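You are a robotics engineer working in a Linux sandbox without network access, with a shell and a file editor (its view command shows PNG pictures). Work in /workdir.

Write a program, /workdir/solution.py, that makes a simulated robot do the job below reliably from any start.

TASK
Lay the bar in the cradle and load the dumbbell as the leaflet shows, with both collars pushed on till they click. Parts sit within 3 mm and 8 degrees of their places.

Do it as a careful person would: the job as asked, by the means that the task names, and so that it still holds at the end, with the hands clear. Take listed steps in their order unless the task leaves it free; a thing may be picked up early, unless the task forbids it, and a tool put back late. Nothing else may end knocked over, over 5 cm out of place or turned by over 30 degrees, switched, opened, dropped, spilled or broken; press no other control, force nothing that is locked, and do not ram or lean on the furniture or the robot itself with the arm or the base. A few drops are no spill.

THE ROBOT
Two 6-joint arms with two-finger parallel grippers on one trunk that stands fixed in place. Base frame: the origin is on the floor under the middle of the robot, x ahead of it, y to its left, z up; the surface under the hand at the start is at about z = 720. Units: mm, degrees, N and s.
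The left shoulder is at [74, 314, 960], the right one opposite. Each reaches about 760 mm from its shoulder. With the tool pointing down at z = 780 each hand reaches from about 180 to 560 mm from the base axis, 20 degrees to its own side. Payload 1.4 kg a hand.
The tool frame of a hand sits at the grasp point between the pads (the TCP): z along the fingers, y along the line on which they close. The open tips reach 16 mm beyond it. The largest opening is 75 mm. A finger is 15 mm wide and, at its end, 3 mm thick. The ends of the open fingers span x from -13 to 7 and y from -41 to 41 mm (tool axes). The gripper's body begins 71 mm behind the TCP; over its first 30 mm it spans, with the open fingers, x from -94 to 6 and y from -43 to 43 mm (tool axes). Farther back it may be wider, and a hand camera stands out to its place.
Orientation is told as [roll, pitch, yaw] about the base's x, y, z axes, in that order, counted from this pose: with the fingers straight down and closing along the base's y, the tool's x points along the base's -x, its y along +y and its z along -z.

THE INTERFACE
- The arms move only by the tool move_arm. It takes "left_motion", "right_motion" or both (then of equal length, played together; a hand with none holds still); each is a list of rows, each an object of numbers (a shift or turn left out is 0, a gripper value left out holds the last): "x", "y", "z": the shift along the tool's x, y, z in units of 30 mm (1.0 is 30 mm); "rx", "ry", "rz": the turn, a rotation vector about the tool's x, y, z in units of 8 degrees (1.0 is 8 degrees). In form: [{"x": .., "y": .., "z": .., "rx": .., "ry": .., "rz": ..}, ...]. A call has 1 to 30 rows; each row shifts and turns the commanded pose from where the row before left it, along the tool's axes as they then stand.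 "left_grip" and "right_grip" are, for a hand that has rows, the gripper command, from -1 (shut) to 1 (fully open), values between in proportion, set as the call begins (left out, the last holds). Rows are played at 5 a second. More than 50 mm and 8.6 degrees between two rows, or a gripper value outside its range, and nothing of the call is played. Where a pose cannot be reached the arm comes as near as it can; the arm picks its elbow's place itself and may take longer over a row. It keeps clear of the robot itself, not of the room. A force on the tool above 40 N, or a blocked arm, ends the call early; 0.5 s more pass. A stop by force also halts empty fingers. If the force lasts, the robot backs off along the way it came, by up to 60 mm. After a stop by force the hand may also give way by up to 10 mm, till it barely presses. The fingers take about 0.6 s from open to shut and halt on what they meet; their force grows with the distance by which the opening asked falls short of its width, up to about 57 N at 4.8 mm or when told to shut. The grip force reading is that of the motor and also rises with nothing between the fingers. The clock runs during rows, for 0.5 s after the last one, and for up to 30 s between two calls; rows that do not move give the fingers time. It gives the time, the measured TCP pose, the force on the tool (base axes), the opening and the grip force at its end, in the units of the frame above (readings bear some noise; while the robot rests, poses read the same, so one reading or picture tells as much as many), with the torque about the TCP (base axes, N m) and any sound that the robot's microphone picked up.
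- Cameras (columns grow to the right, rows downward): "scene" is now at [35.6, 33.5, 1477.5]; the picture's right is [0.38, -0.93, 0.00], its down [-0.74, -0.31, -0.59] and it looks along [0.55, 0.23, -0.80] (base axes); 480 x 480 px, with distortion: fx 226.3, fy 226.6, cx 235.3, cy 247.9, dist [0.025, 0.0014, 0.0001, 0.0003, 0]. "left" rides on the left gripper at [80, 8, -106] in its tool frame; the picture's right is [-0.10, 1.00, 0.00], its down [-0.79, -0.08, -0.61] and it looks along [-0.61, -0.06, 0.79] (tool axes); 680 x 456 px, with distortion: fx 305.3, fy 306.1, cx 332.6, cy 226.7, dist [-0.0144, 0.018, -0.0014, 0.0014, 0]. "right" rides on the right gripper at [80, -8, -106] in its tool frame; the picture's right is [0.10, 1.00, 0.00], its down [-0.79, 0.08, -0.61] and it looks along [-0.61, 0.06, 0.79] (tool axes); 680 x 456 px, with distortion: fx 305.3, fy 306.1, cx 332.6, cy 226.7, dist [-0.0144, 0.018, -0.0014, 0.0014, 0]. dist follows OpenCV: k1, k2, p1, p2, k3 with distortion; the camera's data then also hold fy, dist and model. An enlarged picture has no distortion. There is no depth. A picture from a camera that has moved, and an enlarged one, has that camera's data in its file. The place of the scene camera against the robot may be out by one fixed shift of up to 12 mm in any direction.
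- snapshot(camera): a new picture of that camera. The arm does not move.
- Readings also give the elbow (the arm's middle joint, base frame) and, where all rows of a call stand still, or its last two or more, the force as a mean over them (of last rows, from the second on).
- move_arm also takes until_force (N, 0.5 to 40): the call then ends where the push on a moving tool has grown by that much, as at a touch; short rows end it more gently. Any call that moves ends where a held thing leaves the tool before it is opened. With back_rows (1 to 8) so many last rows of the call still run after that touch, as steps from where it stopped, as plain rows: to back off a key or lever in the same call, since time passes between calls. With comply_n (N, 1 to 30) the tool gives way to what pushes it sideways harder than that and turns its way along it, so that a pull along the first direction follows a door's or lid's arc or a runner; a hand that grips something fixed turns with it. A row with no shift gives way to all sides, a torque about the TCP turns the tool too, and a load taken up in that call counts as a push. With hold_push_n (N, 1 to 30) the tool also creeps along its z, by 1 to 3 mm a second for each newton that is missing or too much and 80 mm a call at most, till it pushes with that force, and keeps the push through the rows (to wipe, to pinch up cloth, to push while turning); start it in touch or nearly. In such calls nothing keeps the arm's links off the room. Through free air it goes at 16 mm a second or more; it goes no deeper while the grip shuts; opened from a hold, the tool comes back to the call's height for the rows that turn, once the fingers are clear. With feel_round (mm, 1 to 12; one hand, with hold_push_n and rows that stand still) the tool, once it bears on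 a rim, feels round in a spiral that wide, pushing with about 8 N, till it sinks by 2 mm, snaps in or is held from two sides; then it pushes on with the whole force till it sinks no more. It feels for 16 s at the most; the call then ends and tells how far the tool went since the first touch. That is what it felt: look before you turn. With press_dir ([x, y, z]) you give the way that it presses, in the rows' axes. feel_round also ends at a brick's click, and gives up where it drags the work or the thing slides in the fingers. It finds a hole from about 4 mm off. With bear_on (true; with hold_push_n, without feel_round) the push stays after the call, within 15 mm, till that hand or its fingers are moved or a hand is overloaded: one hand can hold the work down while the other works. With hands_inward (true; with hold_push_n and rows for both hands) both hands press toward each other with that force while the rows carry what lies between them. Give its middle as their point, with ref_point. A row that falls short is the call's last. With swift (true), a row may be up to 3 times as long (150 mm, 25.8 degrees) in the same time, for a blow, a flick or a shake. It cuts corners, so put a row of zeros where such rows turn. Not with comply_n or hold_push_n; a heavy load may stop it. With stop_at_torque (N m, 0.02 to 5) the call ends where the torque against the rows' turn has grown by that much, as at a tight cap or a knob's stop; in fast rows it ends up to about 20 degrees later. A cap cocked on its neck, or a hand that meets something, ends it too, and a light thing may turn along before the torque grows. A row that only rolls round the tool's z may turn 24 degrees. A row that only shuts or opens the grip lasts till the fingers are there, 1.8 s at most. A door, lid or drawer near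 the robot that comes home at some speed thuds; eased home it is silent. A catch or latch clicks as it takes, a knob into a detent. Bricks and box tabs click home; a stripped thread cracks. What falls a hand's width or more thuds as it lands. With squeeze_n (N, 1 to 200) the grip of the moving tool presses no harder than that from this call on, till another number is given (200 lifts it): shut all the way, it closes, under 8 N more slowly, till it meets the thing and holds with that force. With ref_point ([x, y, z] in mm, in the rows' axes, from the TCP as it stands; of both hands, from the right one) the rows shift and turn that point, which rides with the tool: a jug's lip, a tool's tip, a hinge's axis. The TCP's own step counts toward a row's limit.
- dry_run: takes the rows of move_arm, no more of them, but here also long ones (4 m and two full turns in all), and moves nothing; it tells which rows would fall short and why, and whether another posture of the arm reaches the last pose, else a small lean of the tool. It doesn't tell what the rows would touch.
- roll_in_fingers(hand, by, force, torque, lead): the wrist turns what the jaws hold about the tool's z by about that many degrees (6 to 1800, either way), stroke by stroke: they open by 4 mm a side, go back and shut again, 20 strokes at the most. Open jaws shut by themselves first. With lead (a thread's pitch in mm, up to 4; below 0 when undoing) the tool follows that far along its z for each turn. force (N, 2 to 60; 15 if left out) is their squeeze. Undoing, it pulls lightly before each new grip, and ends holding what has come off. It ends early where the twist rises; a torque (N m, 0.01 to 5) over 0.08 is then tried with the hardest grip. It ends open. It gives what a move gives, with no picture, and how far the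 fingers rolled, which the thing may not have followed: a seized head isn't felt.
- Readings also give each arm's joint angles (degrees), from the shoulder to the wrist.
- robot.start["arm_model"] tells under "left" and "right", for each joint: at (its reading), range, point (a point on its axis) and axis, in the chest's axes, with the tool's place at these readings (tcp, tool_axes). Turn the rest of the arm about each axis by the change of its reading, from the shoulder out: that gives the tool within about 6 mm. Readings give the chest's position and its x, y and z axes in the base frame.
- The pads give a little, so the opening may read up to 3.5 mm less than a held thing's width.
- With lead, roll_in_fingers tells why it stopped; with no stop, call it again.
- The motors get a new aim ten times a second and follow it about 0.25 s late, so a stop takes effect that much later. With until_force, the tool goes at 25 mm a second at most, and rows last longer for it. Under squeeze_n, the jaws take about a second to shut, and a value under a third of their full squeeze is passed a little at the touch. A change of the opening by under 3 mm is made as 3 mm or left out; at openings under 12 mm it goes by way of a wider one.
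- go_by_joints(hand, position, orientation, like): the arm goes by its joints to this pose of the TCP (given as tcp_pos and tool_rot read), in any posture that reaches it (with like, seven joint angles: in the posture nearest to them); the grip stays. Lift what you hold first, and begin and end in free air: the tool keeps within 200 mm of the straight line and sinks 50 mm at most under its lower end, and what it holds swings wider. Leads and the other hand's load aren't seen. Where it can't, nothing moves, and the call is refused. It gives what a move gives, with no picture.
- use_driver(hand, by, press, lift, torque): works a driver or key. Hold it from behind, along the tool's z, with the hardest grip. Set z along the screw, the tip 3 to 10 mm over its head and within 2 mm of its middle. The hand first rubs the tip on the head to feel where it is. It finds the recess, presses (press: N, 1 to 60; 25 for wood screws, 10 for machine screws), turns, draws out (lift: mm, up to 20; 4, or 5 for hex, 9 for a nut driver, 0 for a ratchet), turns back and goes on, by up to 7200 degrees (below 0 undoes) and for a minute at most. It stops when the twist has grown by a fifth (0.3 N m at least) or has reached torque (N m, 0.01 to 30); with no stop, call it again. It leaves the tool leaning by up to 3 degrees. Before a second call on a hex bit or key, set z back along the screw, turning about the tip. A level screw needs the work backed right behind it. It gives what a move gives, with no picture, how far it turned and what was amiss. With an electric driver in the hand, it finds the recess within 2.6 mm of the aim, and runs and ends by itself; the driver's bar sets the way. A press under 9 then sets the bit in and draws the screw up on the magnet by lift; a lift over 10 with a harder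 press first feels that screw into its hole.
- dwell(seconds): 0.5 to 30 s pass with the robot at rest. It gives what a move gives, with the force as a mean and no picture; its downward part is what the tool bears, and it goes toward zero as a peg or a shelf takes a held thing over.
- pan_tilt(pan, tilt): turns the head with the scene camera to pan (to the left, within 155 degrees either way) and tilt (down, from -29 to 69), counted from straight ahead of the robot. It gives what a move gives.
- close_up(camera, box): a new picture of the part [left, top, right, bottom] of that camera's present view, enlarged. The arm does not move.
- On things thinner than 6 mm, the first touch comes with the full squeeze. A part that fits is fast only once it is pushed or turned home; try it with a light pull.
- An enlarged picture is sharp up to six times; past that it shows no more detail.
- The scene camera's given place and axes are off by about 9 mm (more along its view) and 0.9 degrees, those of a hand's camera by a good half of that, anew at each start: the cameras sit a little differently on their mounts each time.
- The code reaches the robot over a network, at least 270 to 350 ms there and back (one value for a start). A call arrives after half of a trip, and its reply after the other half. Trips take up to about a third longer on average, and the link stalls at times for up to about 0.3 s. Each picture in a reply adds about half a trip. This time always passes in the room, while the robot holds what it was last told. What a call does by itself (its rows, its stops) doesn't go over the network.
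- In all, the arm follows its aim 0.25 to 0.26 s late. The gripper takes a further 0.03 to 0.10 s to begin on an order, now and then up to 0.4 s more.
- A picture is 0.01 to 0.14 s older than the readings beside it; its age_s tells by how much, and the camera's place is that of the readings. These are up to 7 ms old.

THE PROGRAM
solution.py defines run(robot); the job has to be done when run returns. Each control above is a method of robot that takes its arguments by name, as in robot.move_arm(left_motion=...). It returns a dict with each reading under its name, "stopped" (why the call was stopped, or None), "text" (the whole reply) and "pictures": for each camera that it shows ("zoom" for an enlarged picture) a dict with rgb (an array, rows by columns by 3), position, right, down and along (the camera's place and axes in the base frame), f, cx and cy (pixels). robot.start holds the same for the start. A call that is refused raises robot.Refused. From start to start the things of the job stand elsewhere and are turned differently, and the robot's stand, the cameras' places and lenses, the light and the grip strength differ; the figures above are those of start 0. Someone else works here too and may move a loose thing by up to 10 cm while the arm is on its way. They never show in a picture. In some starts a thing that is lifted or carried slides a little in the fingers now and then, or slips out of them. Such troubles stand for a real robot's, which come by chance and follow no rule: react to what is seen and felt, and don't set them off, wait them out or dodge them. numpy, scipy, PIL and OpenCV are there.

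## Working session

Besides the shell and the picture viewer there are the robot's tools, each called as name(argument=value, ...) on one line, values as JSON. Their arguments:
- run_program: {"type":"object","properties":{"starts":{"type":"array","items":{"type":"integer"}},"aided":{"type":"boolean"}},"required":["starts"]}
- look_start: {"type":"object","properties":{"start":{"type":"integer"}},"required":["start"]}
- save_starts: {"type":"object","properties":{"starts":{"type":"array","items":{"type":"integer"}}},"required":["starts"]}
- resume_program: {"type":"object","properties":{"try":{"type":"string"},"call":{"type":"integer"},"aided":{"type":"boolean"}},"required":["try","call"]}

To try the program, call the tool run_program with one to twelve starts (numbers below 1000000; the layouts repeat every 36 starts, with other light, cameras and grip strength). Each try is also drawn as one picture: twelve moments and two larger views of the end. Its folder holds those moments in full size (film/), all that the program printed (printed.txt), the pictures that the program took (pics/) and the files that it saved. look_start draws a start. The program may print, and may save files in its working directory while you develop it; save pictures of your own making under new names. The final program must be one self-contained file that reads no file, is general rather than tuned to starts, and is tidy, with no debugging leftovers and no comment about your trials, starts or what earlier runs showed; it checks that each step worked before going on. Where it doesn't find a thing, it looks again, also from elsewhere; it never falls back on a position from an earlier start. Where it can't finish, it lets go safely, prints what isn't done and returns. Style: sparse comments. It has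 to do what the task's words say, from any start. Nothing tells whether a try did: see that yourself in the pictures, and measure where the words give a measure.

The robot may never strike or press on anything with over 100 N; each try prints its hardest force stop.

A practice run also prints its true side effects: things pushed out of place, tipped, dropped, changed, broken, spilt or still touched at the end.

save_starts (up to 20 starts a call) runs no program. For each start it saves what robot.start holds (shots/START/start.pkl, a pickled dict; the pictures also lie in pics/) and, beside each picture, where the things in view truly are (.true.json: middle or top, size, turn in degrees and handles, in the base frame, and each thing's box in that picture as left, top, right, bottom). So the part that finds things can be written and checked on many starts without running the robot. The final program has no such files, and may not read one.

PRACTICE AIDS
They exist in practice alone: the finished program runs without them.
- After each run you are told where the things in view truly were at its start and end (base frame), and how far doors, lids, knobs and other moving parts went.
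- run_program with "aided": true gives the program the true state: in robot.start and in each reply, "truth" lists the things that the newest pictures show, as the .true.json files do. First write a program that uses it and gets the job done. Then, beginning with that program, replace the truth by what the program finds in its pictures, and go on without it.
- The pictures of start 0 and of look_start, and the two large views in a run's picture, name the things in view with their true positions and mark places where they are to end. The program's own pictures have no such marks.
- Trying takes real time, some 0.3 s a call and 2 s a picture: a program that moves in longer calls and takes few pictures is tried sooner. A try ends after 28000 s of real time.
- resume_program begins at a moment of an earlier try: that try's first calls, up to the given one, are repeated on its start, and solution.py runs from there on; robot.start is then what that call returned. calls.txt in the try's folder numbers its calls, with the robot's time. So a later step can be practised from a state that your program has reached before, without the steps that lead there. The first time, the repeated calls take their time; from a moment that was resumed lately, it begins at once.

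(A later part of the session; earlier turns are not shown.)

run_program(starts=[312,313,314,315,316,317,318,319,320,321,322,323])

```text
start 312: the program ran to its end; ended at 654 s after 244 calls; force stops 0; side effects: none; picture: runs/050_start312/film.png
truly, at the start (base frame, mm): dumbbell bar middle [480.0, 191.0, 745.0], turned -168.0 degrees; blue weight plate middle [528.0, 402.0, 778.0], turned -12.0 degrees; yellow weight plate middle [490.0, -44.0, 767.0], turned 169.0 degrees; blue weight plate middle [516.0, 344.0, 778.0], turned -12.0 degrees; yellow weight plate middle [478.0, -103.0, 767.0], turned 169.0 degrees; red collar middle [542.0, 461.0, 752.0], turned -12.0 degrees; red collar middle [461.0, -161.0, 752.0], turned -11.0 degrees; plate rest middle [475.0, -102.0, 732.0], turned -101.0 degrees; plate rest middle [533.0, 402.0, 735.0], turned -102.0 degrees; orange wound rope middle [551.0, -300.0, 736.0], turned -92.0 degrees; bar rest middle [437.0, 182.0, 737.0], turned -114.0 degrees; white rope tray middle [474.0, -445.0, 745.0], turned -90.0 degrees
truly, at the end (base frame, mm): dumbbell bar middle [619.0, 141.0, 788.0], turned 90.0 degrees; blue weight plate middle [619.0, 214.0, 787.0], turned 0.0 degrees; yellow weight plate middle [619.0, 226.0, 787.0], turned 0.0 degrees; blue weight plate middle [619.0, 68.0, 787.0], turned 0.0 degrees; yellow weight plate middle [619.0, 55.0, 787.0], turned 0.0 degrees; red collar middle [619.0, 244.0, 788.0], turned 0.0 degrees; red collar middle [619.0, 38.0, 788.0], turned 0.0 degrees; blue wound rope middle [435.0, -656.0, 736.0], turned -2.0 degrees; white rope tray middle [474.0, -445.0, 745.0], turned -90.0 degrees

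start 313: the program ran to its end; ended at 576 s after 227 calls; force stops 0; side effects: none; picture: runs/050_start313/film.png
truly, at the start (base frame, mm): dumbbell bar middle [278.0, 299.0, 741.0], turned 88.0 degrees; blue weight plate middle [422.0, 446.0, 778.0], turned -20.0 degrees; yellow weight plate middle [402.0, 12.0, 767.0], turned 178.0 degrees; blue weight plate middle [401.0, 390.0, 778.0], turned -20.0 degrees; yellow weight plate middle [400.0, -48.0, 767.0], turned 178.0 degrees; red collar middle [444.0, 502.0, 752.0], turned -20.0 degrees; red collar middle [392.0, -108.0, 752.0], turned -2.0 degrees; white rope tray middle [374.0, -345.0, 745.0], turned -90.0 degrees; blue wound rope middle [335.0, -556.0, 736.0], turned -2.0 degrees; bar rest middle [350.0, 240.0, 737.0], turned -90.0 degrees; orange wound rope middle [451.0, -200.0, 736.0], turned -92.0 degrees; plate rest middle [426.0, 445.0, 735.0], turned -110.0 degrees; white rope tray middle [570.0, -345.0, 745.0], turned -90.0 degrees; green wound rope middle [332.0, -747.0, 736.0], turned 177.0 degrees; plate rest middle [397.0, -48.0, 732.0], turned -92.0 degrees
truly, at the end (base frame, mm): dumbbell bar middle [519.0, 239.0, 788.0], turned -90.0 degrees; blue weight plate middle [519.0, 312.0, 787.0], turned 0.0 degrees; yellow weight plate middle [519.0, 325.0, 787.0], turned 0.0 degrees; blue weight plate middle [519.0, 166.0, 787.0], turned 0.0 degrees; yellow weight plate middle [519.0, 154.0, 787.0], turned 0.0 degrees; red collar middle [519.0, 342.0, 788.0], turned 0.0 degrees; red collar middle [519.0, 137.0, 788.0], turned 0.0 degrees; blue wound rope middle [335.0, -556.0, 736.0], turned -2.0 degrees; green wound rope middle [332.0, -747.0, 736.0],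 turned 177.0 degrees; plate rest middle [424.0, 445.0, 735.0], turned -109.0 degrees; white rope tray middle [374.0, -345.0, 745.0], turned -90.0 degrees; bar rest middle [350.0, 240.0, 737.0], turned -90.0 degrees

start 314: the program ran to its end; ended at 623 s after 236 calls; force stops 0; side effects: none; picture: runs/050_start314/film.png
truly, at the start (base frame, mm): dumbbell bar middle [467.0, 340.0, 741.0], turned -8.0 degrees; blue weight plate middle [452.0, 493.0, 778.0], turned 27.0 degrees; yellow weight plate middle [509.0, 64.0, 767.0], turned -156.0 degrees; blue weight plate middle [479.0, 439.0, 778.0], turned 27.0 degrees; yellow weight plate middle [534.0, 10.0, 767.0], turned -156.0 degrees; red collar middle [427.0, 547.0, 752.0], turned 27.0 degrees; red collar middle [553.0, -48.0, 752.0], turned 24.0 degrees; bar rest middle [399.0, 240.0, 737.0], turned -90.0 degrees; white rope tray middle [425.0, -345.0, 745.0], turned -90.0 degrees; blue wound rope middle [385.0, -556.0, 736.0], turned -2.0 degrees; orange wound rope middle [502.0, -200.0, 736.0], turned -92.0 degrees; plate rest middle [456.0, 495.0, 735.0], turned -63.0 degrees; plate rest middle [531.0, 8.0, 732.0], turned -66.0 degrees; white rope tray middle [620.0, -345.0, 745.0], turned -90.0 degrees; green wound rope middle [383.0, -747.0, 736.0], turned 177.0 degrees
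truly, at the end (base frame, mm): dumbbell bar middle [569.0, 240.0, 788.0], turned -90.0 degrees; blue weight plate middle [569.0, 313.0, 787.0], turned 0.0 degrees; yellow weight plate middle [569.0, 326.0, 787.0], turned 0.0 degrees; blue weight plate middle [569.0, 167.0, 787.0], turned 0.0 degrees; yellow weight plate middle [569.0, 154.0, 787.0], turned -180.0 degrees; red collar middle [569.0, 343.0, 788.0], turned 0.0 degrees; red collar middle [569.0, 137.0, 788.0], turned 0.0 degrees; blue wound rope middle [385.0, -556.0, 736.0], turned -2.0 degrees; green wound rope middle [383.0, -747.0, 736.0], turned 177.0 degrees; plate rest middle [455.0, 494.0, 735.0], turned -63.0 degrees; white rope tray middle [425.0, -345.0, 745.0], turned -90.0 degrees

start 315: the program ran to its end; ended at 636 s after 250 calls; force stops 0; side effects: none; picture: runs/050_start315/film.png
truly, at the start (base frame, mm): dumbbell bar middle [413.0, 56.0, 742.0], turned 96.0 degrees; blue weight plate middle [459.0, 298.0, 778.0], turned 34.0 degrees; yellow weight plate middle [409.0, -87.0, 767.0], turned 179.0 degrees; blue weight plate middle [493.0, 249.0, 778.0], turned 34.0 degrees; yellow weight plate middle [408.0, -147.0, 767.0], turned 179.0 degrees; red collar middle [428.0, 349.0, 752.0], turned 34.0 degrees; red collar middle [401.0, -206.0, 752.0], turned -1.0 degrees; bar rest middle [350.0, 90.0, 737.0], turned -90.0 degrees; plate rest middle [404.0, -147.0, 732.0], turned -91.0 degrees; orange wound rope middle [451.0, -350.0, 736.0], turned -92.0 degrees; plate rest middle [463.0, 301.0, 735.0], turned -56.0 degrees; white rope tray middle [374.0, -495.0, 745.0], turned -90.0 degrees
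truly, at the end (base frame, mm): dumbbell bar middle [519.0, 91.0, 788.0], turned 90.0 degrees; blue weight plate middle [519.0, 164.0, 787.0], turned 0.0 degrees; yellow weight plate middle [519.0, 176.0, 787.0], turned -180.0 degrees; blue weight plate middle [519.0, 17.0, 787.0], turned 0.0 degrees; yellow weight plate middle [519.0, 5.0, 787.0], turned 0.0 degrees; red collar middle [519.0, 193.0, 788.0], turned 0.0 degrees; red collar middle [519.0, -12.0, 788.0], turned 0.0 degrees; white rope tray middle [374.0, -495.0, 745.0], turned -90.0 degrees; blue wound rope middle [335.0, -706.0, 736.0], turned -2.0 degrees; orange wound rope middle [451.0, -350.0, 736.0], turned -92.0 degrees

start 316: the program ran to its end; ended at 631 s after 239 calls; force stops 0; side effects: none; picture: runs/050_start316/film.png
truly, at the start (base frame, mm): dumbbell bar middle [435.0, 173.0, 749.0], turned 179.0 degrees; blue weight plate middle [361.0, 442.0, 778.0], turned -26.0 degrees; yellow weight plate middle [399.0, -15.0, 767.0], turned -163.0 degrees; blue weight plate middle [335.0, 388.0, 778.0], turned -26.0 degrees; yellow weight plate middle [417.0, -73.0, 767.0], turned -163.0 degrees; red collar middle [390.0, 495.0, 752.0], turned -26.0 degrees; red collar middle [429.0, -132.0, 752.0], turned 17.0 degrees; bar rest middle [349.0, 190.0, 737.0], turned -90.0 degrees; plate rest middle [414.0, -74.0, 732.0], turned -73.0 degrees; orange wound rope middle [452.0, -250.0, 736.0], turned -92.0 degrees; white rope tray middle [375.0, -395.0, 745.0], turned -90.0 degrees; plate rest middle [365.0, 440.0, 735.0], turned -116.0 degrees; white rope tray middle [570.0, -395.0, 745.0], turned -90.0 degrees
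truly, at the end (base frame, mm): dumbbell bar middle [519.0, 189.0, 788.0], turned 90.0 degrees; blue weight plate middle [519.0, 262.0, 787.0], turned 0.0 degrees; yellow weight plate middle [519.0, 275.0, 787.0], turned 0.0 degrees; blue weight plate middle [519.0, 116.0, 787.0], turned 0.0 degrees; yellow weight plate middle [519.0, 104.0, 787.0], turned 0.0 degrees; red collar middle [519.0, 292.0, 788.0], turned 0.0 degrees; red collar middle [519.0, 86.0, 788.0], turned 0.0 degrees; blue wound rope middle [335.0, -606.0, 736.0], turned -2.0 degrees; plate rest middle [364.0, 440.0, 735.0], turned -116.0 degrees; white rope tray middle [375.0, -395.0, 745.0], turned -90.0 degrees; green wound rope middle [333.0, -797.0, 736.0], turned 177.0 degrees

start 317: the program ran to its end; ended at 618 s after 233 calls; force stops 0; side effects: none; picture: runs/050_start317/film.png
truly, at the start (base frame, mm): dumbbell bar middle [498.0, -15.0, 741.0], turned 91.0 degrees; blue weight plate middle [535.0, 265.0, 778.0], turned -27.0 degrees; yellow weight plate middle [475.0, -186.0, 767.0], turned 163.0 degrees; blue weight plate middle [508.0, 211.0, 778.0], turned -27.0 degrees; yellow weight plate middle [457.0, -243.0, 767.0], turned 163.0 degrees; red collar middle [565.0, 317.0, 752.0], turned -27.0 degrees; red collar middle [433.0, -298.0, 752.0], turned -18.0 degrees; plate rest middle [454.0, -242.0, 732.0], turned -108.0 degrees; orange wound rope middle [551.0, -400.0, 736.0], turned -92.0 degrees; plate rest middle [539.0, 263.0, 735.0], turned -117.0 degrees; white rope tray middle [474.0, -545.0, 745.0], turned -90.0 degrees; bar rest middle [450.0, 40.0, 737.0], turned -90.0 degrees
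truly, at the end (base frame, mm): dumbbell bar middle [619.0, 41.0, 788.0], turned 90.0 degrees; blue weight plate middle [619.0, 114.0, 787.0], turned 0.0 degrees; yellow weight plate middle [619.0, 126.0, 787.0], turned -180.0 degrees; blue weight plate middle [619.0, -33.0, 787.0], turned 0.0 degrees; yellow weight plate middle [619.0, -45.0, 787.0], turned 0.0 degrees; red collar middle [619.0, 143.0, 788.0], turned 0.0 degrees; red collar middle [619.0, -62.0, 788.0], turned 0.0 degrees; white rope tray middle [474.0, -545.0, 745.0], turned -90.0 degrees; blue wound rope middle [435.0, -756.0, 736.0], turned -2.0 degrees

start 318: the program ran to its end; ended at 780 s after 312 calls; force stops 0; side effects: none; picture: runs/050_start318/film.png
truly, at the start (base frame, mm): dumbbell bar middle [330.0, 105.0, 741.0], turned 88.0 degrees; blue weight plate middle [494.0, 340.0, 778.0], turned 23.0 degrees; yellow weight plate middle [427.0, -56.0, 767.0], turned 169.0 degrees; blue weight plate middle [517.0, 285.0, 778.0], turned 23.0 degrees; yellow weight plate middle [416.0, -114.0, 767.0], turned 169.0 degrees; red collar middle [472.0, 396.0, 752.0], turned 23.0 degrees; red collar middle [399.0, -172.0, 752.0], turned -11.0 degrees; bar rest middle [400.0, 140.0, 737.0], turned -90.0 degrees; plate rest middle [413.0, -114.0, 732.0], turned -101.0 degrees; plate rest middle [497.0, 342.0, 735.0], turned -67.0 degrees; orange wound rope middle [501.0, -300.0, 736.0], turned -92.0 degrees; white rope tray middle [424.0, -445.0, 745.0], turned -90.0 degrees
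truly, at the end (base frame, mm): dumbbell bar middle [570.0, 139.0, 788.0], turned 90.0 degrees; blue weight plate middle [569.0, 212.0, 787.0], turned 0.0 degrees; yellow weight plate middle [569.0, 225.0, 787.0], turned -180.0 degrees; blue weight plate middle [570.0, 66.0, 787.0], turned -180.0 degrees; yellow weight plate middle [570.0, 54.0, 787.0], turned 0.0 degrees; red collar middle [569.0, 242.0, 788.0], turned 0.0 degrees; red collar middle [570.0, 36.0, 788.0], turned 0.0 degrees; blue wound rope middle [385.0, -656.0, 736.0], turned -2.0 degrees; white rope tray middle [424.0, -445.0, 745.0], turned -90.0 degrees

start 319: the program ran to its end; ended at 634 s after 236 calls; force stops 0; side effects: none; picture: runs/050_start319/film.png
truly, at the start (base frame, mm): dumbbell bar middle [352.0, 130.0, 741.0], turned -108.0 degrees; blue weight plate middle [430.0, 441.0, 778.0], turned -23.0 degrees; yellow weight plate middle [412.0, -53.0, 767.0], turned 178.0 degrees; blue weight plate middle [406.0, 386.0, 778.0], turned -23.0 degrees; yellow weight plate middle [410.0, -113.0, 767.0], turned 178.0 degrees; red collar middle [456.0, 495.0, 752.0], turned -23.0 degrees; red collar middle [402.0, -173.0, 752.0], turned -2.0 degrees; plate rest middle [406.0, -113.0, 732.0], turned -92.0 degrees; orange wound rope middle [401.0, -250.0, 736.0], turned -92.0 degrees; plate rest middle [434.0, 439.0, 735.0], turned -114.0 degrees; bar rest middle [300.0, 190.0, 737.0], turned -90.0 degrees; white rope tray middle [324.0, -395.0, 745.0], turned -90.0 degrees; white rope tray middle [520.0, -395.0, 745.0], turned -90.0 degrees
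truly, at the end (base frame, mm): dumbbell bar middle [469.0, 190.0, 788.0], turned 90.0 degrees; blue weight plate middle [469.0, 263.0, 787.0], turned 0.0 degrees; yellow weight plate middle [469.0, 275.0, 787.0], turned 0.0 degrees; blue weight plate middle [470.0, 117.0, 787.0], turned 0.0 degrees; yellow weight plate middle [470.0, 104.0, 787.0], turned -180.0 degrees; red collar middle [469.0, 293.0, 788.0], turned 0.0 degrees; red collar middle [470.0, 87.0, 788.0], turned 0.0 degrees; blue wound rope middle [285.0, -606.0, 736.0], turned -2.0 degrees; white rope tray middle [324.0, -395.0, 745.0], turned -90.0 degrees; green wound rope middle [282.0, -797.0, 736.0], turned 177.0 degrees; plate rest middle [435.0, 440.0, 735.0], turned -113.0 degrees

start 320: the program ran to its end; ended at 642 s after 242 calls; force stops 0; side effects: none; picture: runs/050_start320/film.png
truly, at the start (base frame, mm): dumbbell bar middle [422.0, 204.0, 741.0], turned 8.0 degrees; blue weight plate middle [477.0, 349.0, 778.0], turned -1.0 degrees; yellow weight plate middle [458.0, -107.0, 767.0], turned 145.0 degrees; blue weight plate middle [476.0, 289.0, 778.0], turned -1.0 degrees; yellow weight plate middle [423.0, -156.0, 767.0], turned 145.0 degrees; red collar middle [480.0, 409.0, 752.0], turned -1.0 degrees; red collar middle [384.0, -202.0, 752.0], turned -35.0 degrees; plate rest middle [420.0, -155.0, 732.0], turned -125.0 degrees; plate rest middle [481.0, 349.0, 735.0], turned -91.0 degrees; bar rest middle [349.0, 90.0, 737.0], turned -90.0 degrees; orange wound rope middle [452.0, -350.0, 736.0], turned -92.0 degrees
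truly, at the end (base frame, mm): dumbbell bar middle [519.0, 90.0, 788.0], turned -90.0 degrees; blue weight plate middle [519.0, 163.0, 787.0], turned 0.0 degrees; yellow weight plate middle [519.0, 175.0, 787.0], turned -180.0 degrees; blue weight plate middle [519.0, 17.0, 787.0], turned 0.0 degrees; yellow weight plate middle [519.0, 4.0, 787.0], turned -180.0 degrees; red collar middle [519.0, 193.0, 788.0], turned 0.0 degrees; red collar middle [519.0, -13.0, 788.0], turned 0.0 degrees; white rope tray middle [375.0, -495.0, 745.0], turned -90.0 degrees; blue wound rope middle [335.0, -706.0, 736.0], turned -2.0 degrees; orange wound rope middle [452.0, -350.0, 736.0], turned -92.0 degrees

start 321: the program ran to its end; ended at 587 s after 226 calls; force stops 0; side effects: none; picture: runs/050_start321/film.png
truly, at the start (base frame, mm): dumbbell bar middle [426.0, 235.0, 752.0], turned -108.0 degrees; blue weight plate middle [478.0, 512.0, 778.0], turned -13.0 degrees; yellow weight plate middle [412.0, 20.0, 767.0], turned 165.0 degrees; blue weight plate middle [465.0, 453.0, 778.0], turned -13.0 degrees; yellow weight plate middle [397.0, -38.0, 767.0], turned 165.0 degrees; red collar middle [493.0, 570.0, 752.0], turned -13.0 degrees; red collar middle [376.0, -94.0, 752.0], turned -15.0 degrees; white rope tray middle [425.0, -345.0, 745.0], turned -90.0 degrees; blue wound rope middle [385.0, -556.0, 736.0], turned -2.0 degrees; plate rest middle [482.0, 511.0, 735.0], turned -103.0 degrees; orange wound rope middle [502.0, -200.0, 736.0], turned -92.0 degrees; bar rest middle [426.0, 235.0, 737.0], turned -108.0 degrees; green wound rope middle [383.0, -747.0, 736.0], turned 177.0 degrees; white rope tray middle [620.0, -345.0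, 745.0], turned -90.0 degrees
truly, at the end (base frame, mm): dumbbell bar middle [569.0, 240.0, 788.0], turned 90.0 degrees; blue weight plate middle [569.0, 313.0, 787.0], turned 0.0 degrees; yellow weight plate middle [569.0, 326.0, 787.0], turned 0.0 degrees; blue weight plate middle [569.0, 167.0, 787.0], turned 0.0 degrees; yellow weight plate middle [569.0, 154.0, 787.0], turned 0.0 degrees; red collar middle [569.0, 343.0, 788.0], turned 0.0 degrees; red collar middle [569.0, 137.0, 788.0], turned 0.0 degrees; blue wound rope middle [385.0, -556.0, 736.0], turned -2.0 degrees; green wound rope middle [383.0, -747.0, 736.0], turned 177.0 degrees; white rope tray middle [425.0, -345.0, 745.0], turned -90.0 degrees; plate rest middle [482.0, 511.0, 735.0], turned -103.0 degrees

start 322: the program ran to its end; ended at 693 s after 265 calls; force stops 0; side effects: none; picture: runs/050_start322/film.png
truly, at the start (base frame, mm): dumbbell bar middle [512.0, 214.0, 741.0], turned 82.0 degrees; blue weight plate middle [419.0, 454.0, 778.0], turned -2.0 degrees; yellow weight plate middle [518.0, 67.0, 767.0], turned -178.0 degrees; blue weight plate middle [416.0, 394.0, 778.0], turned -2.0 degrees; yellow weight plate middle [521.0, 7.0, 767.0], turned -178.0 degrees; red collar middle [423.0, 514.0, 752.0], turned -2.0 degrees; red collar middle [518.0, -54.0, 752.0], turned 2.0 degrees; bar rest middle [400.0, 190.0, 737.0], turned -90.0 degrees; orange wound rope middle [501.0, -250.0, 736.0], turned -92.0 degrees; plate rest middle [518.0, 6.0, 732.0], turned -88.0 degrees; white rope tray middle [424.0, -395.0, 745.0], turned -90.0 degrees; plate rest middle [423.0, 454.0, 735.0], turned -92.0 degrees
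truly, at the end (base frame, mm): dumbbell bar middle [569.0, 190.0, 788.0], turned 90.0 degrees; blue weight plate middle [569.0, 263.0, 787.0], turned 0.0 degrees; yellow weight plate middle [569.0, 276.0, 787.0], turned 180.0 degrees; blue weight plate middle [569.0, 117.0, 787.0], turned 0.0 degrees; yellow weight plate middle [569.0, 105.0, 787.0], turned 0.0 degrees; red collar middle [569.0, 293.0, 788.0], turned 0.0 degrees; red collar middle [569.0, 88.0, 788.0], turned 0.0 degrees; blue wound rope middle [385.0, -606.0, 736.0], turned -2.0 degrees; plate rest middle [422.0, 454.0, 735.0], turned -92.0 degrees; white rope tray middle [424.0, -395.0, 745.0], turned -90.0 degrees; green wound rope middle [382.0, -797.0, 736.0], turned 177.0 degrees

start 323: the program ran to its end; ended at 741 s after 274 calls; force stops 0; side effects: none; picture: runs/050_start323/film.png
truly, at the start (base frame, mm): dumbbell bar middle [486.0, 64.0, 741.0], turned -61.0 degrees; blue weight plate middle [542.0, 352.0, 778.0], turned -1.0 degrees; yellow weight plate middle [507.0, -137.0, 767.0], turned 170.0 degrees; blue weight plate middle [541.0, 292.0, 778.0], turned -1.0 degrees; yellow weight plate middle [496.0, -196.0, 767.0], turned 170.0 degrees; red collar middle [545.0, 412.0, 752.0], turned -1.0 degrees; red collar middle [480.0, -254.0, 752.0], turned -10.0 degrees; plate rest middle [493.0, -195.0, 732.0], turned -100.0 degrees; orange wound rope middle [551.0, -350.0, 736.0], turned -92.0 degrees; plate rest middle [546.0, 352.0, 735.0], turned -91.0 degrees; bar rest middle [471.0, 3.0, 737.0], turned -65.0 degrees; white rope tray middle [474.0, -495.0, 745.0], turned -90.0 degrees
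truly, at the end (base frame, mm): dumbbell bar middle [619.0, 90.0, 788.0], turned -90.0 degrees; blue weight plate middle [619.0, 163.0, 787.0], turned 0.0 degrees; yellow weight plate middle [619.0, 176.0, 787.0], turned -180.0 degrees; blue weight plate middle [620.0, 17.0, 787.0], turned 0.0 degrees; yellow weight plate middle [620.0, 5.0, 787.0], turned 0.0 degrees; red collar middle [619.0, 193.0, 788.0], turned 0.0 degrees; red collar middle [620.0, -13.0, 788.0], turned 0.0 degrees; blue wound rope middle [435.0, -706.0, 736.0], turned -2.0 degrees; white rope tray middle [474.0, -495.0, 745.0], turned -90.0 degrees
```

```bash
cd /workdir; for d in runs/050_start*; do echo "$d: $(grep go_by $d/calls.txt | cut -d' ' -f1 | tr '\n' ' ') pans $(grep -c pan_tilt $d/calls.txt) [$(cat $d/printed.txt)]"; done
```

```text
runs/050_start312: 1 3  pans 2 []
runs/050_start313: 1 3  pans 2 []
runs/050_start314: 1 3  pans 2 []
runs/050_start315: 1 3  pans 2 []
runs/050_start316: 1 3  pans 2 []
runs/050_start317: 1 3  pans 2 []
runs/050_start318: 1 3 76 97  pans 2 []
runs/050_start319: 1 3  pans 2 []
runs/050_start320: 1 3  pans 2 []
runs/050_start321: 1 3  pans 2 []
runs/050_start322: 1 3  pans 2 []
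runs/050_start323: 1 3 163  pans 2 []
```

run_program(starts=[324,325,326,327,328,329,330,331,332,333,334,335])

```text
start 324: the program ran to its end; ended at 556 s after 222 calls; force stops 0; side effects: none; picture: runs/051_start324/film.png
truly, at the start (base frame, mm): dumbbell bar middle [466.0, 374.0, 741.0], turned 173.0 degrees; blue weight plate middle [402.0, 522.0, 778.0], turned -4.0 degrees; yellow weight plate middle [471.0, 27.0, 767.0], turned 170.0 degrees; blue weight plate middle [398.0, 463.0, 778.0], turned -4.0 degrees; yellow weight plate middle [460.0, -32.0, 767.0], turned 170.0 degrees; red collar middle [408.0, 582.0, 752.0], turned -4.0 degrees; red collar middle [444.0, -90.0, 752.0], turned -10.0 degrees; white rope tray middle [374.0, -345.0, 745.0], turned -90.0 degrees; blue wound rope middle [335.0, -556.0, 736.0], turned -2.0 degrees; plate rest middle [406.0, 522.0, 735.0], turned -94.0 degrees; orange wound rope middle [451.0, -200.0, 736.0], turned -92.0 degrees; bar rest middle [350.0, 240.0, 737.0], turned -90.0 degrees; white rope tray middle [570.0, -345.0, 745.0], turned -90.0 degrees; green wound rope middle [332.0, -747.0, 736.0], turned 177.0 degrees
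truly, at the end (base frame, mm): dumbbell bar middle [519.0, 240.0, 788.0], turned 90.0 degrees; blue weight plate middle [519.0, 313.0, 787.0], turned 0.0 degrees; yellow weight plate middle [519.0, 326.0, 787.0], turned 0.0 degrees; blue weight plate middle [519.0, 167.0, 787.0], turned 0.0 degrees; yellow weight plate middle [519.0, 155.0, 787.0], turned -180.0 degrees; red collar middle [519.0, 343.0, 788.0], turned 0.0 degrees; red collar middle [519.0, 138.0, 788.0], turned 0.0 degrees; blue wound rope middle [335.0, -556.0, 736.0], turned -2.0 degrees; plate rest middle [406.0, 521.0, 735.0], turned -94.0 degrees; green wound rope middle [332.0, -747.0, 736.0], turned 177.0 degrees; white rope tray middle [374.0, -345.0, 745.0], turned -90.0 degrees; bar rest middle [350.0, 240.0, 737.0], turned -90.0 degrees

start 325: the program ran to its end; ended at 878 s after 325 calls; force stops 0; side effects: none; picture: runs/051_start325/film.png
truly, at the start (base frame, mm): dumbbell bar middle [558.0, 248.0, 741.0], turned -173.0 degrees; blue weight plate middle [496.0, 405.0, 778.0], turned 13.0 degrees; yellow weight plate middle [440.0, -9.0, 767.0], turned 156.0 degrees; blue weight plate middle [510.0, 347.0, 778.0], turned 13.0 degrees; yellow weight plate middle [415.0, -63.0, 767.0], turned 156.0 degrees; red collar middle [484.0, 464.0, 752.0], turned 13.0 degrees; red collar middle [385.0, -116.0, 752.0], turned -25.0 degrees; plate rest middle [412.0, -62.0, 732.0], turned -115.0 degrees; orange wound rope middle [502.0, -300.0, 736.0], turned -92.0 degrees; plate rest middle [500.0, 406.0, 735.0], turned -77.0 degrees; bar rest middle [399.0, 140.0, 737.0], turned -90.0 degrees; white rope tray middle [425.0, -445.0, 745.0], turned -90.0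 degrees
truly, at the end (base frame, mm): dumbbell bar middle [569.0, 141.0, 788.0], turned 90.0 degrees; blue weight plate middle [569.0, 214.0, 787.0], turned 0.0 degrees; yellow weight plate middle [569.0, 226.0, 787.0], turned 180.0 degrees; blue weight plate middle [569.0, 68.0, 787.0], turned 0.0 degrees; yellow weight plate middle [569.0, 55.0, 787.0], turned 0.0 degrees; red collar middle [569.0, 244.0, 788.0], turned 0.0 degrees; red collar middle [569.0, 38.0, 788.0], turned 0.0 degrees; blue wound rope middle [385.0, -656.0, 736.0], turned -2.0 degrees; white rope tray middle [425.0, -445.0, 745.0], turned -90.0 degrees; plate rest middle [500.0, 406.0, 735.0], turned -76.0 degrees

start 326: the program ran to its end; ended at 604 s after 234 calls; force stops 0; side effects: none; picture: runs/051_start326/film.png
truly, at the start (base frame, mm): dumbbell bar middle [564.0, 184.0, 746.0], turned 171.0 degrees; blue weight plate middle [481.0, 387.0, 778.0], turned -4.0 degrees; yellow weight plate middle [494.0, 19.0, 767.0], turned 165.0 degrees; blue weight plate middle [476.0, 327.0, 778.0], turned -4.0 degrees; yellow weight plate middle [479.0, -39.0, 767.0], turned 165.0 degrees; red collar middle [487.0, 447.0, 752.0], turned -4.0 degrees; red collar middle [459.0, -95.0, 752.0], turned -15.0 degrees; bar rest middle [449.0, 190.0, 737.0], turned -90.0 degrees; plate rest middle [485.0, 387.0, 735.0], turned -94.0 degrees; white rope tray middle [475.0, -395.0, 745.0], turned -90.0 degrees; blue wound rope middle [435.0, -606.0, 736.0], turned -2.0 degrees; plate rest middle [476.0, -38.0, 732.0], turned -105.0 degrees; orange wound rope middle [552.0, -250.0, 736.0], turned -92.0 degrees
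truly, at the end (base frame, mm): dumbbell bar middle [619.0, 190.0, 788.0], turned 90.0 degrees; blue weight plate middle [619.0, 263.0, 787.0], turned 0.0 degrees; yellow weight plate middle [619.0, 276.0, 787.0], turned 0.0 degrees; blue weight plate middle [619.0, 117.0, 787.0], turned 0.0 degrees; yellow weight plate middle [619.0, 105.0, 787.0], turned 0.0 degrees; red collar middle [619.0, 293.0, 788.0], turned 0.0 degrees; red collar middle [619.0, 87.0, 788.0], turned 0.0 degrees; blue wound rope middle [435.0, -606.0, 736.0], turned -2.0 degrees; white rope tray middle [475.0, -395.0, 745.0], turned -90.0 degrees; plate rest middle [485.0, 386.0, 735.0], turned -94.0 degrees; green wound rope middle [433.0, -797.0, 736.0], turned 177.0 degrees

start 327: the program ran to its end; ended at 778 s after 279 calls; force stops 0; side effects: none; picture: runs/051_start327/film.png
truly, at the start (base frame, mm): dumbbell bar middle [543.0, 5.0, 741.0], turned 173.0 degrees; blue weight plate middle [466.0, 318.0, 778.0], turned 16.0 degrees; yellow weight plate middle [472.0, -97.0, 767.0], turned -154.0 degrees; blue weight plate middle [482.0, 260.0, 778.0], turned 16.0 degrees; yellow weight plate middle [499.0, -151.0, 767.0], turned -154.0 degrees; red collar middle [452.0, 376.0, 752.0], turned 16.0 degrees; red collar middle [520.0, -207.0, 752.0], turned 26.0 degrees; bar rest middle [400.0, 140.0, 737.0], turned -90.0 degrees; orange wound rope middle [501.0, -300.0, 736.0], turned -92.0 degrees; plate rest middle [496.0, -152.0, 732.0], turned -64.0 degrees; plate rest middle [470.0, 319.0, 735.0], turned -74.0 degrees; white rope tray middle [424.0, -445.0, 745.0], turned -90.0 degrees
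truly, at the end (base frame, mm): dumbbell bar middle [569.0, 140.0, 788.0], turned 90.0 degrees; blue weight plate middle [569.0, 213.0, 787.0], turned 0.0 degrees; yellow weight plate middle [569.0, 226.0, 787.0], turned -180.0 degrees; blue weight plate middle [570.0, 67.0, 787.0], turned 0.0 degrees; yellow weight plate middle [570.0, 55.0, 787.0], turned 0.0 degrees; red collar middle [569.0, 243.0, 788.0], turned 0.0 degrees; red collar middle [570.0, 38.0, 788.0], turned 0.0 degrees; blue wound rope middle [385.0, -656.0, 736.0], turned -2.0 degrees; white rope tray middle [424.0, -445.0, 745.0], turned -90.0 degrees

start 328: the program ran to its end; ended at 688 s after 254 calls; force stops 0; side effects: none; picture: runs/051_start328/film.png
truly, at the start (base frame, mm): dumbbell bar middle [534.0, 206.0, 741.0], turned 103.0 degrees; blue weight plate middle [460.0, 435.0, 778.0], turned 8.0 degrees; yellow weight plate middle [520.0, 7.0, 767.0], turned -168.0 degrees; blue weight plate middle [468.0, 376.0, 778.0], turned 8.0 degrees; yellow weight plate middle [532.0, -51.0, 767.0], turned -168.0 degrees; red collar middle [453.0, 495.0, 752.0], turned 8.0 degrees; red collar middle [539.0, -111.0, 752.0], turned 12.0 degrees; bar rest middle [449.0, 190.0, 737.0], turned -90.0 degrees; plate rest middle [529.0, -52.0, 732.0], turned -78.0 degrees; plate rest middle [464.0, 436.0, 735.0], turned -82.0 degrees; orange wound rope middle [552.0, -250.0, 736.0], turned -92.0 degrees; white rope tray middle [475.0, -395.0, 745.0], turned -90.0 degrees
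truly, at the end (base frame, mm): dumbbell bar middle [619.0, 191.0, 788.0], turned 90.0 degrees; blue weight plate middle [619.0, 264.0, 787.0], turned 0.0 degrees; yellow weight plate middle [619.0, 277.0, 787.0], turned 0.0 degrees; blue weight plate middle [620.0, 118.0, 787.0], turned 0.0 degrees; yellow weight plate middle [620.0, 106.0, 787.0], turned -180.0 degrees; red collar middle [619.0, 294.0, 788.0], turned 0.0 degrees; red collar middle [620.0, 88.0, 788.0], turned 0.0 degrees; blue wound rope middle [435.0, -606.0, 736.0], turned -2.0 degrees; plate rest middle [463.0, 436.0, 735.0], turned -81.0 degrees; white rope tray middle [475.0, -395.0, 745.0], turned -90.0 degrees

start 329: the program ran to its end; ended at 596 s after 229 calls; force stops 0; side effects: none; picture: runs/051_start329/film.png
truly, at the start (base frame, mm): dumbbell bar middle [351.0, 68.0, 741.0], turned 72.0 degrees; blue weight plate middle [372.0, 270.0, 778.0], turned -39.0 degrees; yellow weight plate middle [319.0, -101.0, 767.0], turned -167.0 degrees; blue weight plate middle [335.0, 223.0, 778.0], turned -39.0 degrees; yellow weight plate middle [332.0, -159.0, 767.0], turned -167.0 degrees; red collar middle [411.0, 316.0, 752.0], turned -39.0 degrees; red collar middle [341.0, -219.0, 752.0], turned 13.0 degrees; plate rest middle [329.0, -160.0, 732.0], turned -77.0 degrees; orange wound rope middle [401.0, -350.0, 736.0], turned -92.0 degrees; plate rest middle [375.0, 267.0, 735.0], turned -129.0 degrees; white rope tray middle [324.0, -495.0, 745.0], turned -90.0 degrees; bar rest middle [296.0, 91.0, 737.0], turned -93.0 degrees; white rope tray middle [520.0, -495.0, 745.0], turned -90.0 degrees; leaflet middle [663.0, 235.0, 853.0], turned -96.0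 degrees
truly, at the end (base frame, mm): dumbbell bar middle [469.0, 90.0, 788.0], turned 90.0 degrees; blue weight plate middle [469.0, 163.0, 787.0], turned 0.0 degrees; yellow weight plate middle [469.0, 175.0, 787.0], turned 0.0 degrees; blue weight plate middle [470.0, 17.0, 787.0], turned 0.0 degrees; yellow weight plate middle [469.0, 4.0, 787.0], turned 0.0 degrees; red collar middle [469.0, 193.0, 788.0], turned 0.0 degrees; red collar middle [470.0, -13.0, 788.0], turned 0.0 degrees; white rope tray middle [324.0, -495.0, 745.0], turned -90.0 degrees; blue wound rope middle [285.0, -706.0, 736.0], turned -2.0 degrees; orange wound rope middle [401.0, -350.0, 736.0], turned -92.0 degrees; plate rest middle [374.0, 267.0, 735.0], turned -129.0 degrees

start 330: the program ran to its end; ended at 628 s after 236 calls; force stops 0; side effects: none; picture: runs/051_start330/film.png
truly, at the start (base frame, mm): dumbbell bar middle [439.0, 139.0, 749.0], turned 8.0 degrees; blue weight plate middle [452.0, 326.0, 778.0], turned -29.0 degrees; yellow weight plate middle [440.0, -63.0, 767.0], turned -177.0 degrees; blue weight plate middle [423.0, 274.0, 778.0], turned -29.0 degrees; yellow weight plate middle [443.0, -122.0, 767.0], turned -177.0 degrees; red collar middle [483.0, 378.0, 752.0], turned -29.0 degrees; red collar middle [441.0, -183.0, 752.0], turned 3.0 degrees; bar rest middle [350.0, 140.0, 737.0], turned -90.0 degrees; white rope tray middle [374.0, -445.0, 745.0], turned -90.0 degrees; blue wound rope middle [335.0, -656.0, 736.0], turned -2.0 degrees; orange wound rope middle [451.0, -300.0, 736.0], turned -92.0 degrees; plate rest middle [440.0, -123.0, 732.0], turned -87.0 degrees; plate rest middle [456.0, 324.0, 735.0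], turned -119.0 degrees; white rope tray middle [570.0, -445.0, 745.0], turned -90.0 degrees; leaflet middle [685.0, 172.0, 853.0], turned -91.0 degrees; green wound rope middle [332.0, -847.0, 736.0], turned 177.0 degrees
truly, at the end (base frame, mm): dumbbell bar middle [519.0, 140.0, 788.0], turned -90.0 degrees; blue weight plate middle [519.0, 213.0, 787.0], turned 0.0 degrees; yellow weight plate middle [519.0, 225.0, 787.0], turned 0.0 degrees; blue weight plate middle [520.0, 66.0, 787.0], turned 0.0 degrees; yellow weight plate middle [520.0, 54.0, 787.0], turned -180.0 degrees; red collar middle [519.0, 242.0, 788.0], turned 0.0 degrees; red collar middle [520.0, 37.0, 788.0], turned 0.0 degrees; blue wound rope middle [335.0, -656.0, 736.0], turned -2.0 degrees; white rope tray middle [374.0, -445.0, 745.0], turned -90.0 degrees; green wound rope middle [332.0, -847.0, 736.0], turned 177.0 degrees

start 331: the program ran to its end; ended at 617 s after 237 calls; force stops 0; side effects: none; picture: runs/051_start331/film.png
truly, at the start (base frame, mm): dumbbell bar middle [416.0, 212.0, 741.0], turned -142.0 degrees; blue weight plate middle [290.0, 409.0, 778.0], turned -7.0 degrees; yellow weight plate middle [290.0, -84.0, 767.0], turned -141.0 degrees; blue weight plate middle [282.0, 349.0, 778.0], turned -7.0 degrees; yellow weight plate middle [328.0, -130.0, 767.0], turned -141.0 degrees; red collar middle [299.0, 468.0, 752.0], turned -7.0 degrees; red collar middle [361.0, -180.0, 752.0], turned 39.0 degrees; plate rest middle [294.0, 408.0, 735.0], turned -97.0 degrees; plate rest middle [325.0, -132.0, 732.0], turned -51.0 degrees; orange wound rope middle [401.0, -300.0, 736.0], turned -92.0 degrees; bar rest middle [300.0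, 140.0, 737.0], turned -90.0 degrees; white rope tray middle [324.0, -445.0, 745.0], turned -90.0 degrees
truly, at the end (base frame, mm): dumbbell bar middle [470.0, 140.0, 788.0], turned 90.0 degrees; blue weight plate middle [470.0, 213.0, 787.0], turned 0.0 degrees; yellow weight plate middle [469.0, 226.0, 787.0], turned 0.0 degrees; blue weight plate middle [470.0, 67.0, 787.0], turned 0.0 degrees; yellow weight plate middle [470.0, 54.0, 787.0], turned 0.0 degrees; red collar middle [470.0, 243.0, 788.0], turned 0.0 degrees; red collar middle [470.0, 37.0, 788.0], turned 0.0 degrees; blue wound rope middle [285.0, -656.0, 736.0], turned -2.0 degrees; plate rest middle [293.0, 409.0, 735.0], turned -97.0 degrees; white rope tray middle [324.0, -445.0, 745.0], turned -90.0 degrees; green wound rope middle [282.0, -847.0, 736.0], turned 177.0 degrees; orange wound rope middle [401.0, -300.0, 736.0], turned -92.0 degrees

start 332: the program ran to its end; ended at 654 s after 244 calls; force stops 0; side effects: none; picture: runs/051_start332/film.png
truly, at the start (base frame, mm): dumbbell bar middle [459.0, 294.0, 741.0], turned 45.0 degrees; blue weight plate middle [462.0, 513.0, 778.0], turned -17.0 degrees; yellow weight plate middle [417.0, 92.0, 767.0], turned -152.0 degrees; blue weight plate middle [445.0, 456.0, 778.0], turned -17.0 degrees; yellow weight plate middle [446.0, 39.0, 767.0], turned -152.0 degrees; red collar middle [481.0, 570.0, 752.0], turned -17.0 degrees; red collar middle [469.0, -16.0, 752.0], turned 28.0 degrees; white rope tray middle [375.0, -345.0, 745.0], turned -90.0 degrees; blue wound rope middle [335.0, -556.0, 736.0], turned -2.0 degrees; orange wound rope middle [452.0, -200.0, 736.0], turned -92.0 degrees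; plate rest middle [466.0, 512.0, 735.0], turned -107.0 degrees; white rope tray middle [570.0, -345.0, 745.0], turned -90.0 degrees; bar rest middle [349.0, 240.0, 737.0], turned -90.0 degrees; green wound rope middle [333.0, -747.0, 736.0], turned 177.0 degrees
truly, at the end (base frame, mm): dumbbell bar middle [519.0, 241.0, 788.0], turned -90.0 degrees; blue weight plate middle [519.0, 314.0, 787.0], turned 0.0 degrees; yellow weight plate middle [519.0, 326.0, 787.0], turned 0.0 degrees; blue weight plate middle [519.0, 168.0, 787.0], turned 0.0 degrees; yellow weight plate middle [520.0, 155.0, 787.0], turned 0.0 degrees; red collar middle [519.0, 344.0, 788.0], turned 0.0 degrees; red collar middle [520.0, 138.0, 788.0], turned 0.0 degrees; blue wound rope middle [335.0, -556.0, 736.0], turned -2.0 degrees; green wound rope middle [333.0, -747.0, 736.0], turned 177.0 degrees; white rope tray middle [375.0, -345.0, 745.0], turned -90.0 degrees; plate rest middle [466.0, 511.0, 735.0], turned -106.0 degrees; bar rest middle [349.0, 240.0, 737.0], turned -90.0 degrees

start 333: the program ran to its end; ended at 628 s after 238 calls; force stops 0; side effects: none; picture: runs/051_start333/film.png
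truly, at the start (base frame, mm): dumbbell bar middle [434.0, 139.0, 745.0], turned -43.0 degrees; blue weight plate middle [418.0, 362.0, 778.0], turned -8.0 degrees; yellow weight plate middle [423.0, -33.0, 767.0], turned 174.0 degrees; blue weight plate middle [409.0, 302.0, 778.0], turned -8.0 degrees; yellow weight plate middle [416.0, -92.0, 767.0], turned 174.0 degrees; red collar middle [428.0, 421.0, 752.0], turned -8.0 degrees; red collar middle [404.0, -151.0, 752.0], turned -6.0 degrees; bar rest middle [350.0, 90.0, 737.0], turned -90.0 degrees; plate rest middle [413.0, -92.0, 732.0], turned -96.0 degrees; orange wound rope middle [451.0, -350.0, 736.0], turned -92.0 degrees; plate rest middle [422.0, 361.0, 735.0], turned -99.0 degrees; white rope tray middle [374.0, -495.0, 745.0], turned -90.0 degrees; leaflet middle [666.0, 219.0, 853.0], turned -81.0 degrees; white rope tray middle [570.0, -495.0, 745.0], turned -90.0 degrees
truly, at the end (base frame, mm): dumbbell bar middle [519.0, 90.0, 788.0], turned -90.0 degrees; blue weight plate middle [519.0, 163.0, 787.0], turned 0.0 degrees; yellow weight plate middle [519.0, 176.0, 787.0], turned -180.0 degrees; blue weight plate middle [520.0, 17.0, 787.0], turned 0.0 degrees; yellow weight plate middle [520.0, 5.0, 787.0], turned 0.0 degrees; red collar middle [519.0, 193.0, 788.0], turned 0.0 degrees; red collar middle [520.0, -13.0, 788.0], turned 0.0 degrees; white rope tray middle [374.0, -495.0, 745.0], turned -90.0 degrees; blue wound rope middle [335.0, -706.0, 736.0], turned -2.0 degrees; plate rest middle [422.0, 361.0, 735.0], turned -98.0 degrees; orange wound rope middle [451.0, -350.0, 736.0], turned -92.0 degrees

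start 334: the program ran to its end; ended at 720 s after 269 calls; force stops 0; side effects: none; picture: runs/051_start334/film.png
truly, at the start (base frame, mm): dumbbell bar middle [427.0, 93.0, 741.0], turned -87.0 degrees; blue weight plate middle [371.0, 308.0, 778.0], turned 2.0 degrees; yellow weight plate middle [507.0, -115.0, 767.0], turned 152.0 degrees; blue weight plate middle [373.0, 248.0, 778.0], turned 2.0 degrees; yellow weight plate middle [478.0, -168.0, 767.0], turned 152.0 degrees; red collar middle [371.0, 368.0, 752.0], turned 2.0 degrees; red collar middle [445.0, -218.0, 752.0], turned -28.0 degrees; plate rest middle [375.0, 308.0, 735.0], turned -88.0 degrees; plate rest middle [475.0, -166.0, 732.0], turned -118.0 degrees; orange wound rope middle [451.0, -400.0, 736.0], turned -92.0 degrees; bar rest middle [350.0, 40.0, 737.0], turned -90.0 degrees; white rope tray middle [374.0, -545.0, 745.0], turned -90.0 degrees
truly, at the end (base frame, mm): dumbbell bar middle [519.0, 40.0, 788.0], turned -90.0 degrees; blue weight plate middle [519.0, 113.0, 787.0], turned 0.0 degrees; yellow weight plate middle [519.0, 125.0, 787.0], turned 180.0 degrees; blue weight plate middle [519.0, -33.0, 787.0], turned 0.0 degrees; yellow weight plate middle [519.0, -46.0, 787.0], turned 0.0 degrees; red collar middle [519.0, 143.0, 788.0], turned 0.0 degrees; red collar middle [519.0, -63.0, 788.0], turned 0.0 degrees; white rope tray middle [374.0, -545.0, 745.0], turned -90.0 degrees; blue wound rope middle [335.0, -756.0, 736.0], turned -2.0 degrees; orange wound rope middle [451.0, -400.0, 736.0], turned -92.0 degrees; plate rest middle [375.0, 308.0, 735.0], turned -88.0 degrees

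start 335: the program ran to its end; ended at 601 s after 234 calls; force stops 0; side effects: none; picture: runs/051_start335/film.png
truly, at the start (base frame, mm): dumbbell bar middle [373.0, 143.0, 741.0], turned -85.0 degrees; blue weight plate middle [437.0, 362.0, 778.0], turned -6.0 degrees; yellow weight plate middle [299.0, -49.0, 767.0], turned 177.0 degrees; blue weight plate middle [430.0, 303.0, 778.0], turned -6.0 degrees; yellow weight plate middle [296.0, -109.0, 767.0], turned 177.0 degrees; red collar middle [445.0, 422.0, 752.0], turned -6.0 degrees; red collar middle [287.0, -169.0, 752.0], turned -3.0 degrees; bar rest middle [300.0, 90.0, 737.0], turned -90.0 degrees; plate rest middle [293.0, -109.0, 732.0], turned -93.0 degrees; orange wound rope middle [401.0, -350.0, 736.0], turned -92.0 degrees; plate rest middle [441.0, 362.0, 735.0], turned -96.0 degrees; white rope tray middle [324.0, -495.0, 745.0], turned -90.0 degrees; white rope tray middle [520.0, -495.0, 745.0], turned -90.0 degrees; leaflet middle [700.0, 211.0, 853.0], turned -94.0 degrees
truly, at the end (base frame, mm): dumbbell bar middle [469.0, 90.0, 788.0], turned -90.0 degrees; blue weight plate middle [469.0, 164.0, 787.0], turned 0.0 degrees; yellow weight plate middle [469.0, 176.0, 787.0], turned 0.0 degrees; blue weight plate middle [469.0, 17.0, 787.0], turned 0.0 degrees; yellow weight plate middle [469.0, 5.0, 787.0], turned 0.0 degrees; red collar middle [469.0, 193.0, 788.0], turned 0.0 degrees; red collar middle [469.0, -12.0, 788.0], turned 0.0 degrees; white rope tray middle [324.0, -495.0, 745.0], turned -90.0 degrees; blue wound rope middle [285.0, -706.0, 736.0], turned -2.0 degrees; orange wound rope middle [401.0, -350.0, 736.0], turned -92.0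 degrees; plate rest middle [440.0, 362.0, 735.0], turned -96.0 degrees; white rope tray middle [520.0, -495.0, 745.0], turned -90.0 degrees
```

```bash
cd /workdir; for d in runs/051_start*; do echo "$d: $(grep go_by $d/calls.txt | cut -d' ' -f1 | tr '\n' ' ') pans $(grep -c pan_tilt $d/calls.txt) [$(cat $d/printed.txt)]"; done
```

```text
runs/051_start324: 1 3  pans 2 []
runs/051_start325: 1 3 122 152  pans 6 []
runs/051_start326: 1 3  pans 2 []
runs/051_start327: 1 3  pans 2 []
runs/051_start328: 1 3 177  pans 2 []
runs/051_start329: 1 3  pans 2 []
runs/051_start330: 1 3  pans 2 []
runs/051_start331: 1 3 10  pans 2 []
runs/051_start332: 1 3  pans 2 []
runs/051_start333: 1 3  pans 2 []
runs/051_start334: 1 3  pans 2 []
runs/051_start335: 1 3  pans 2 []
```

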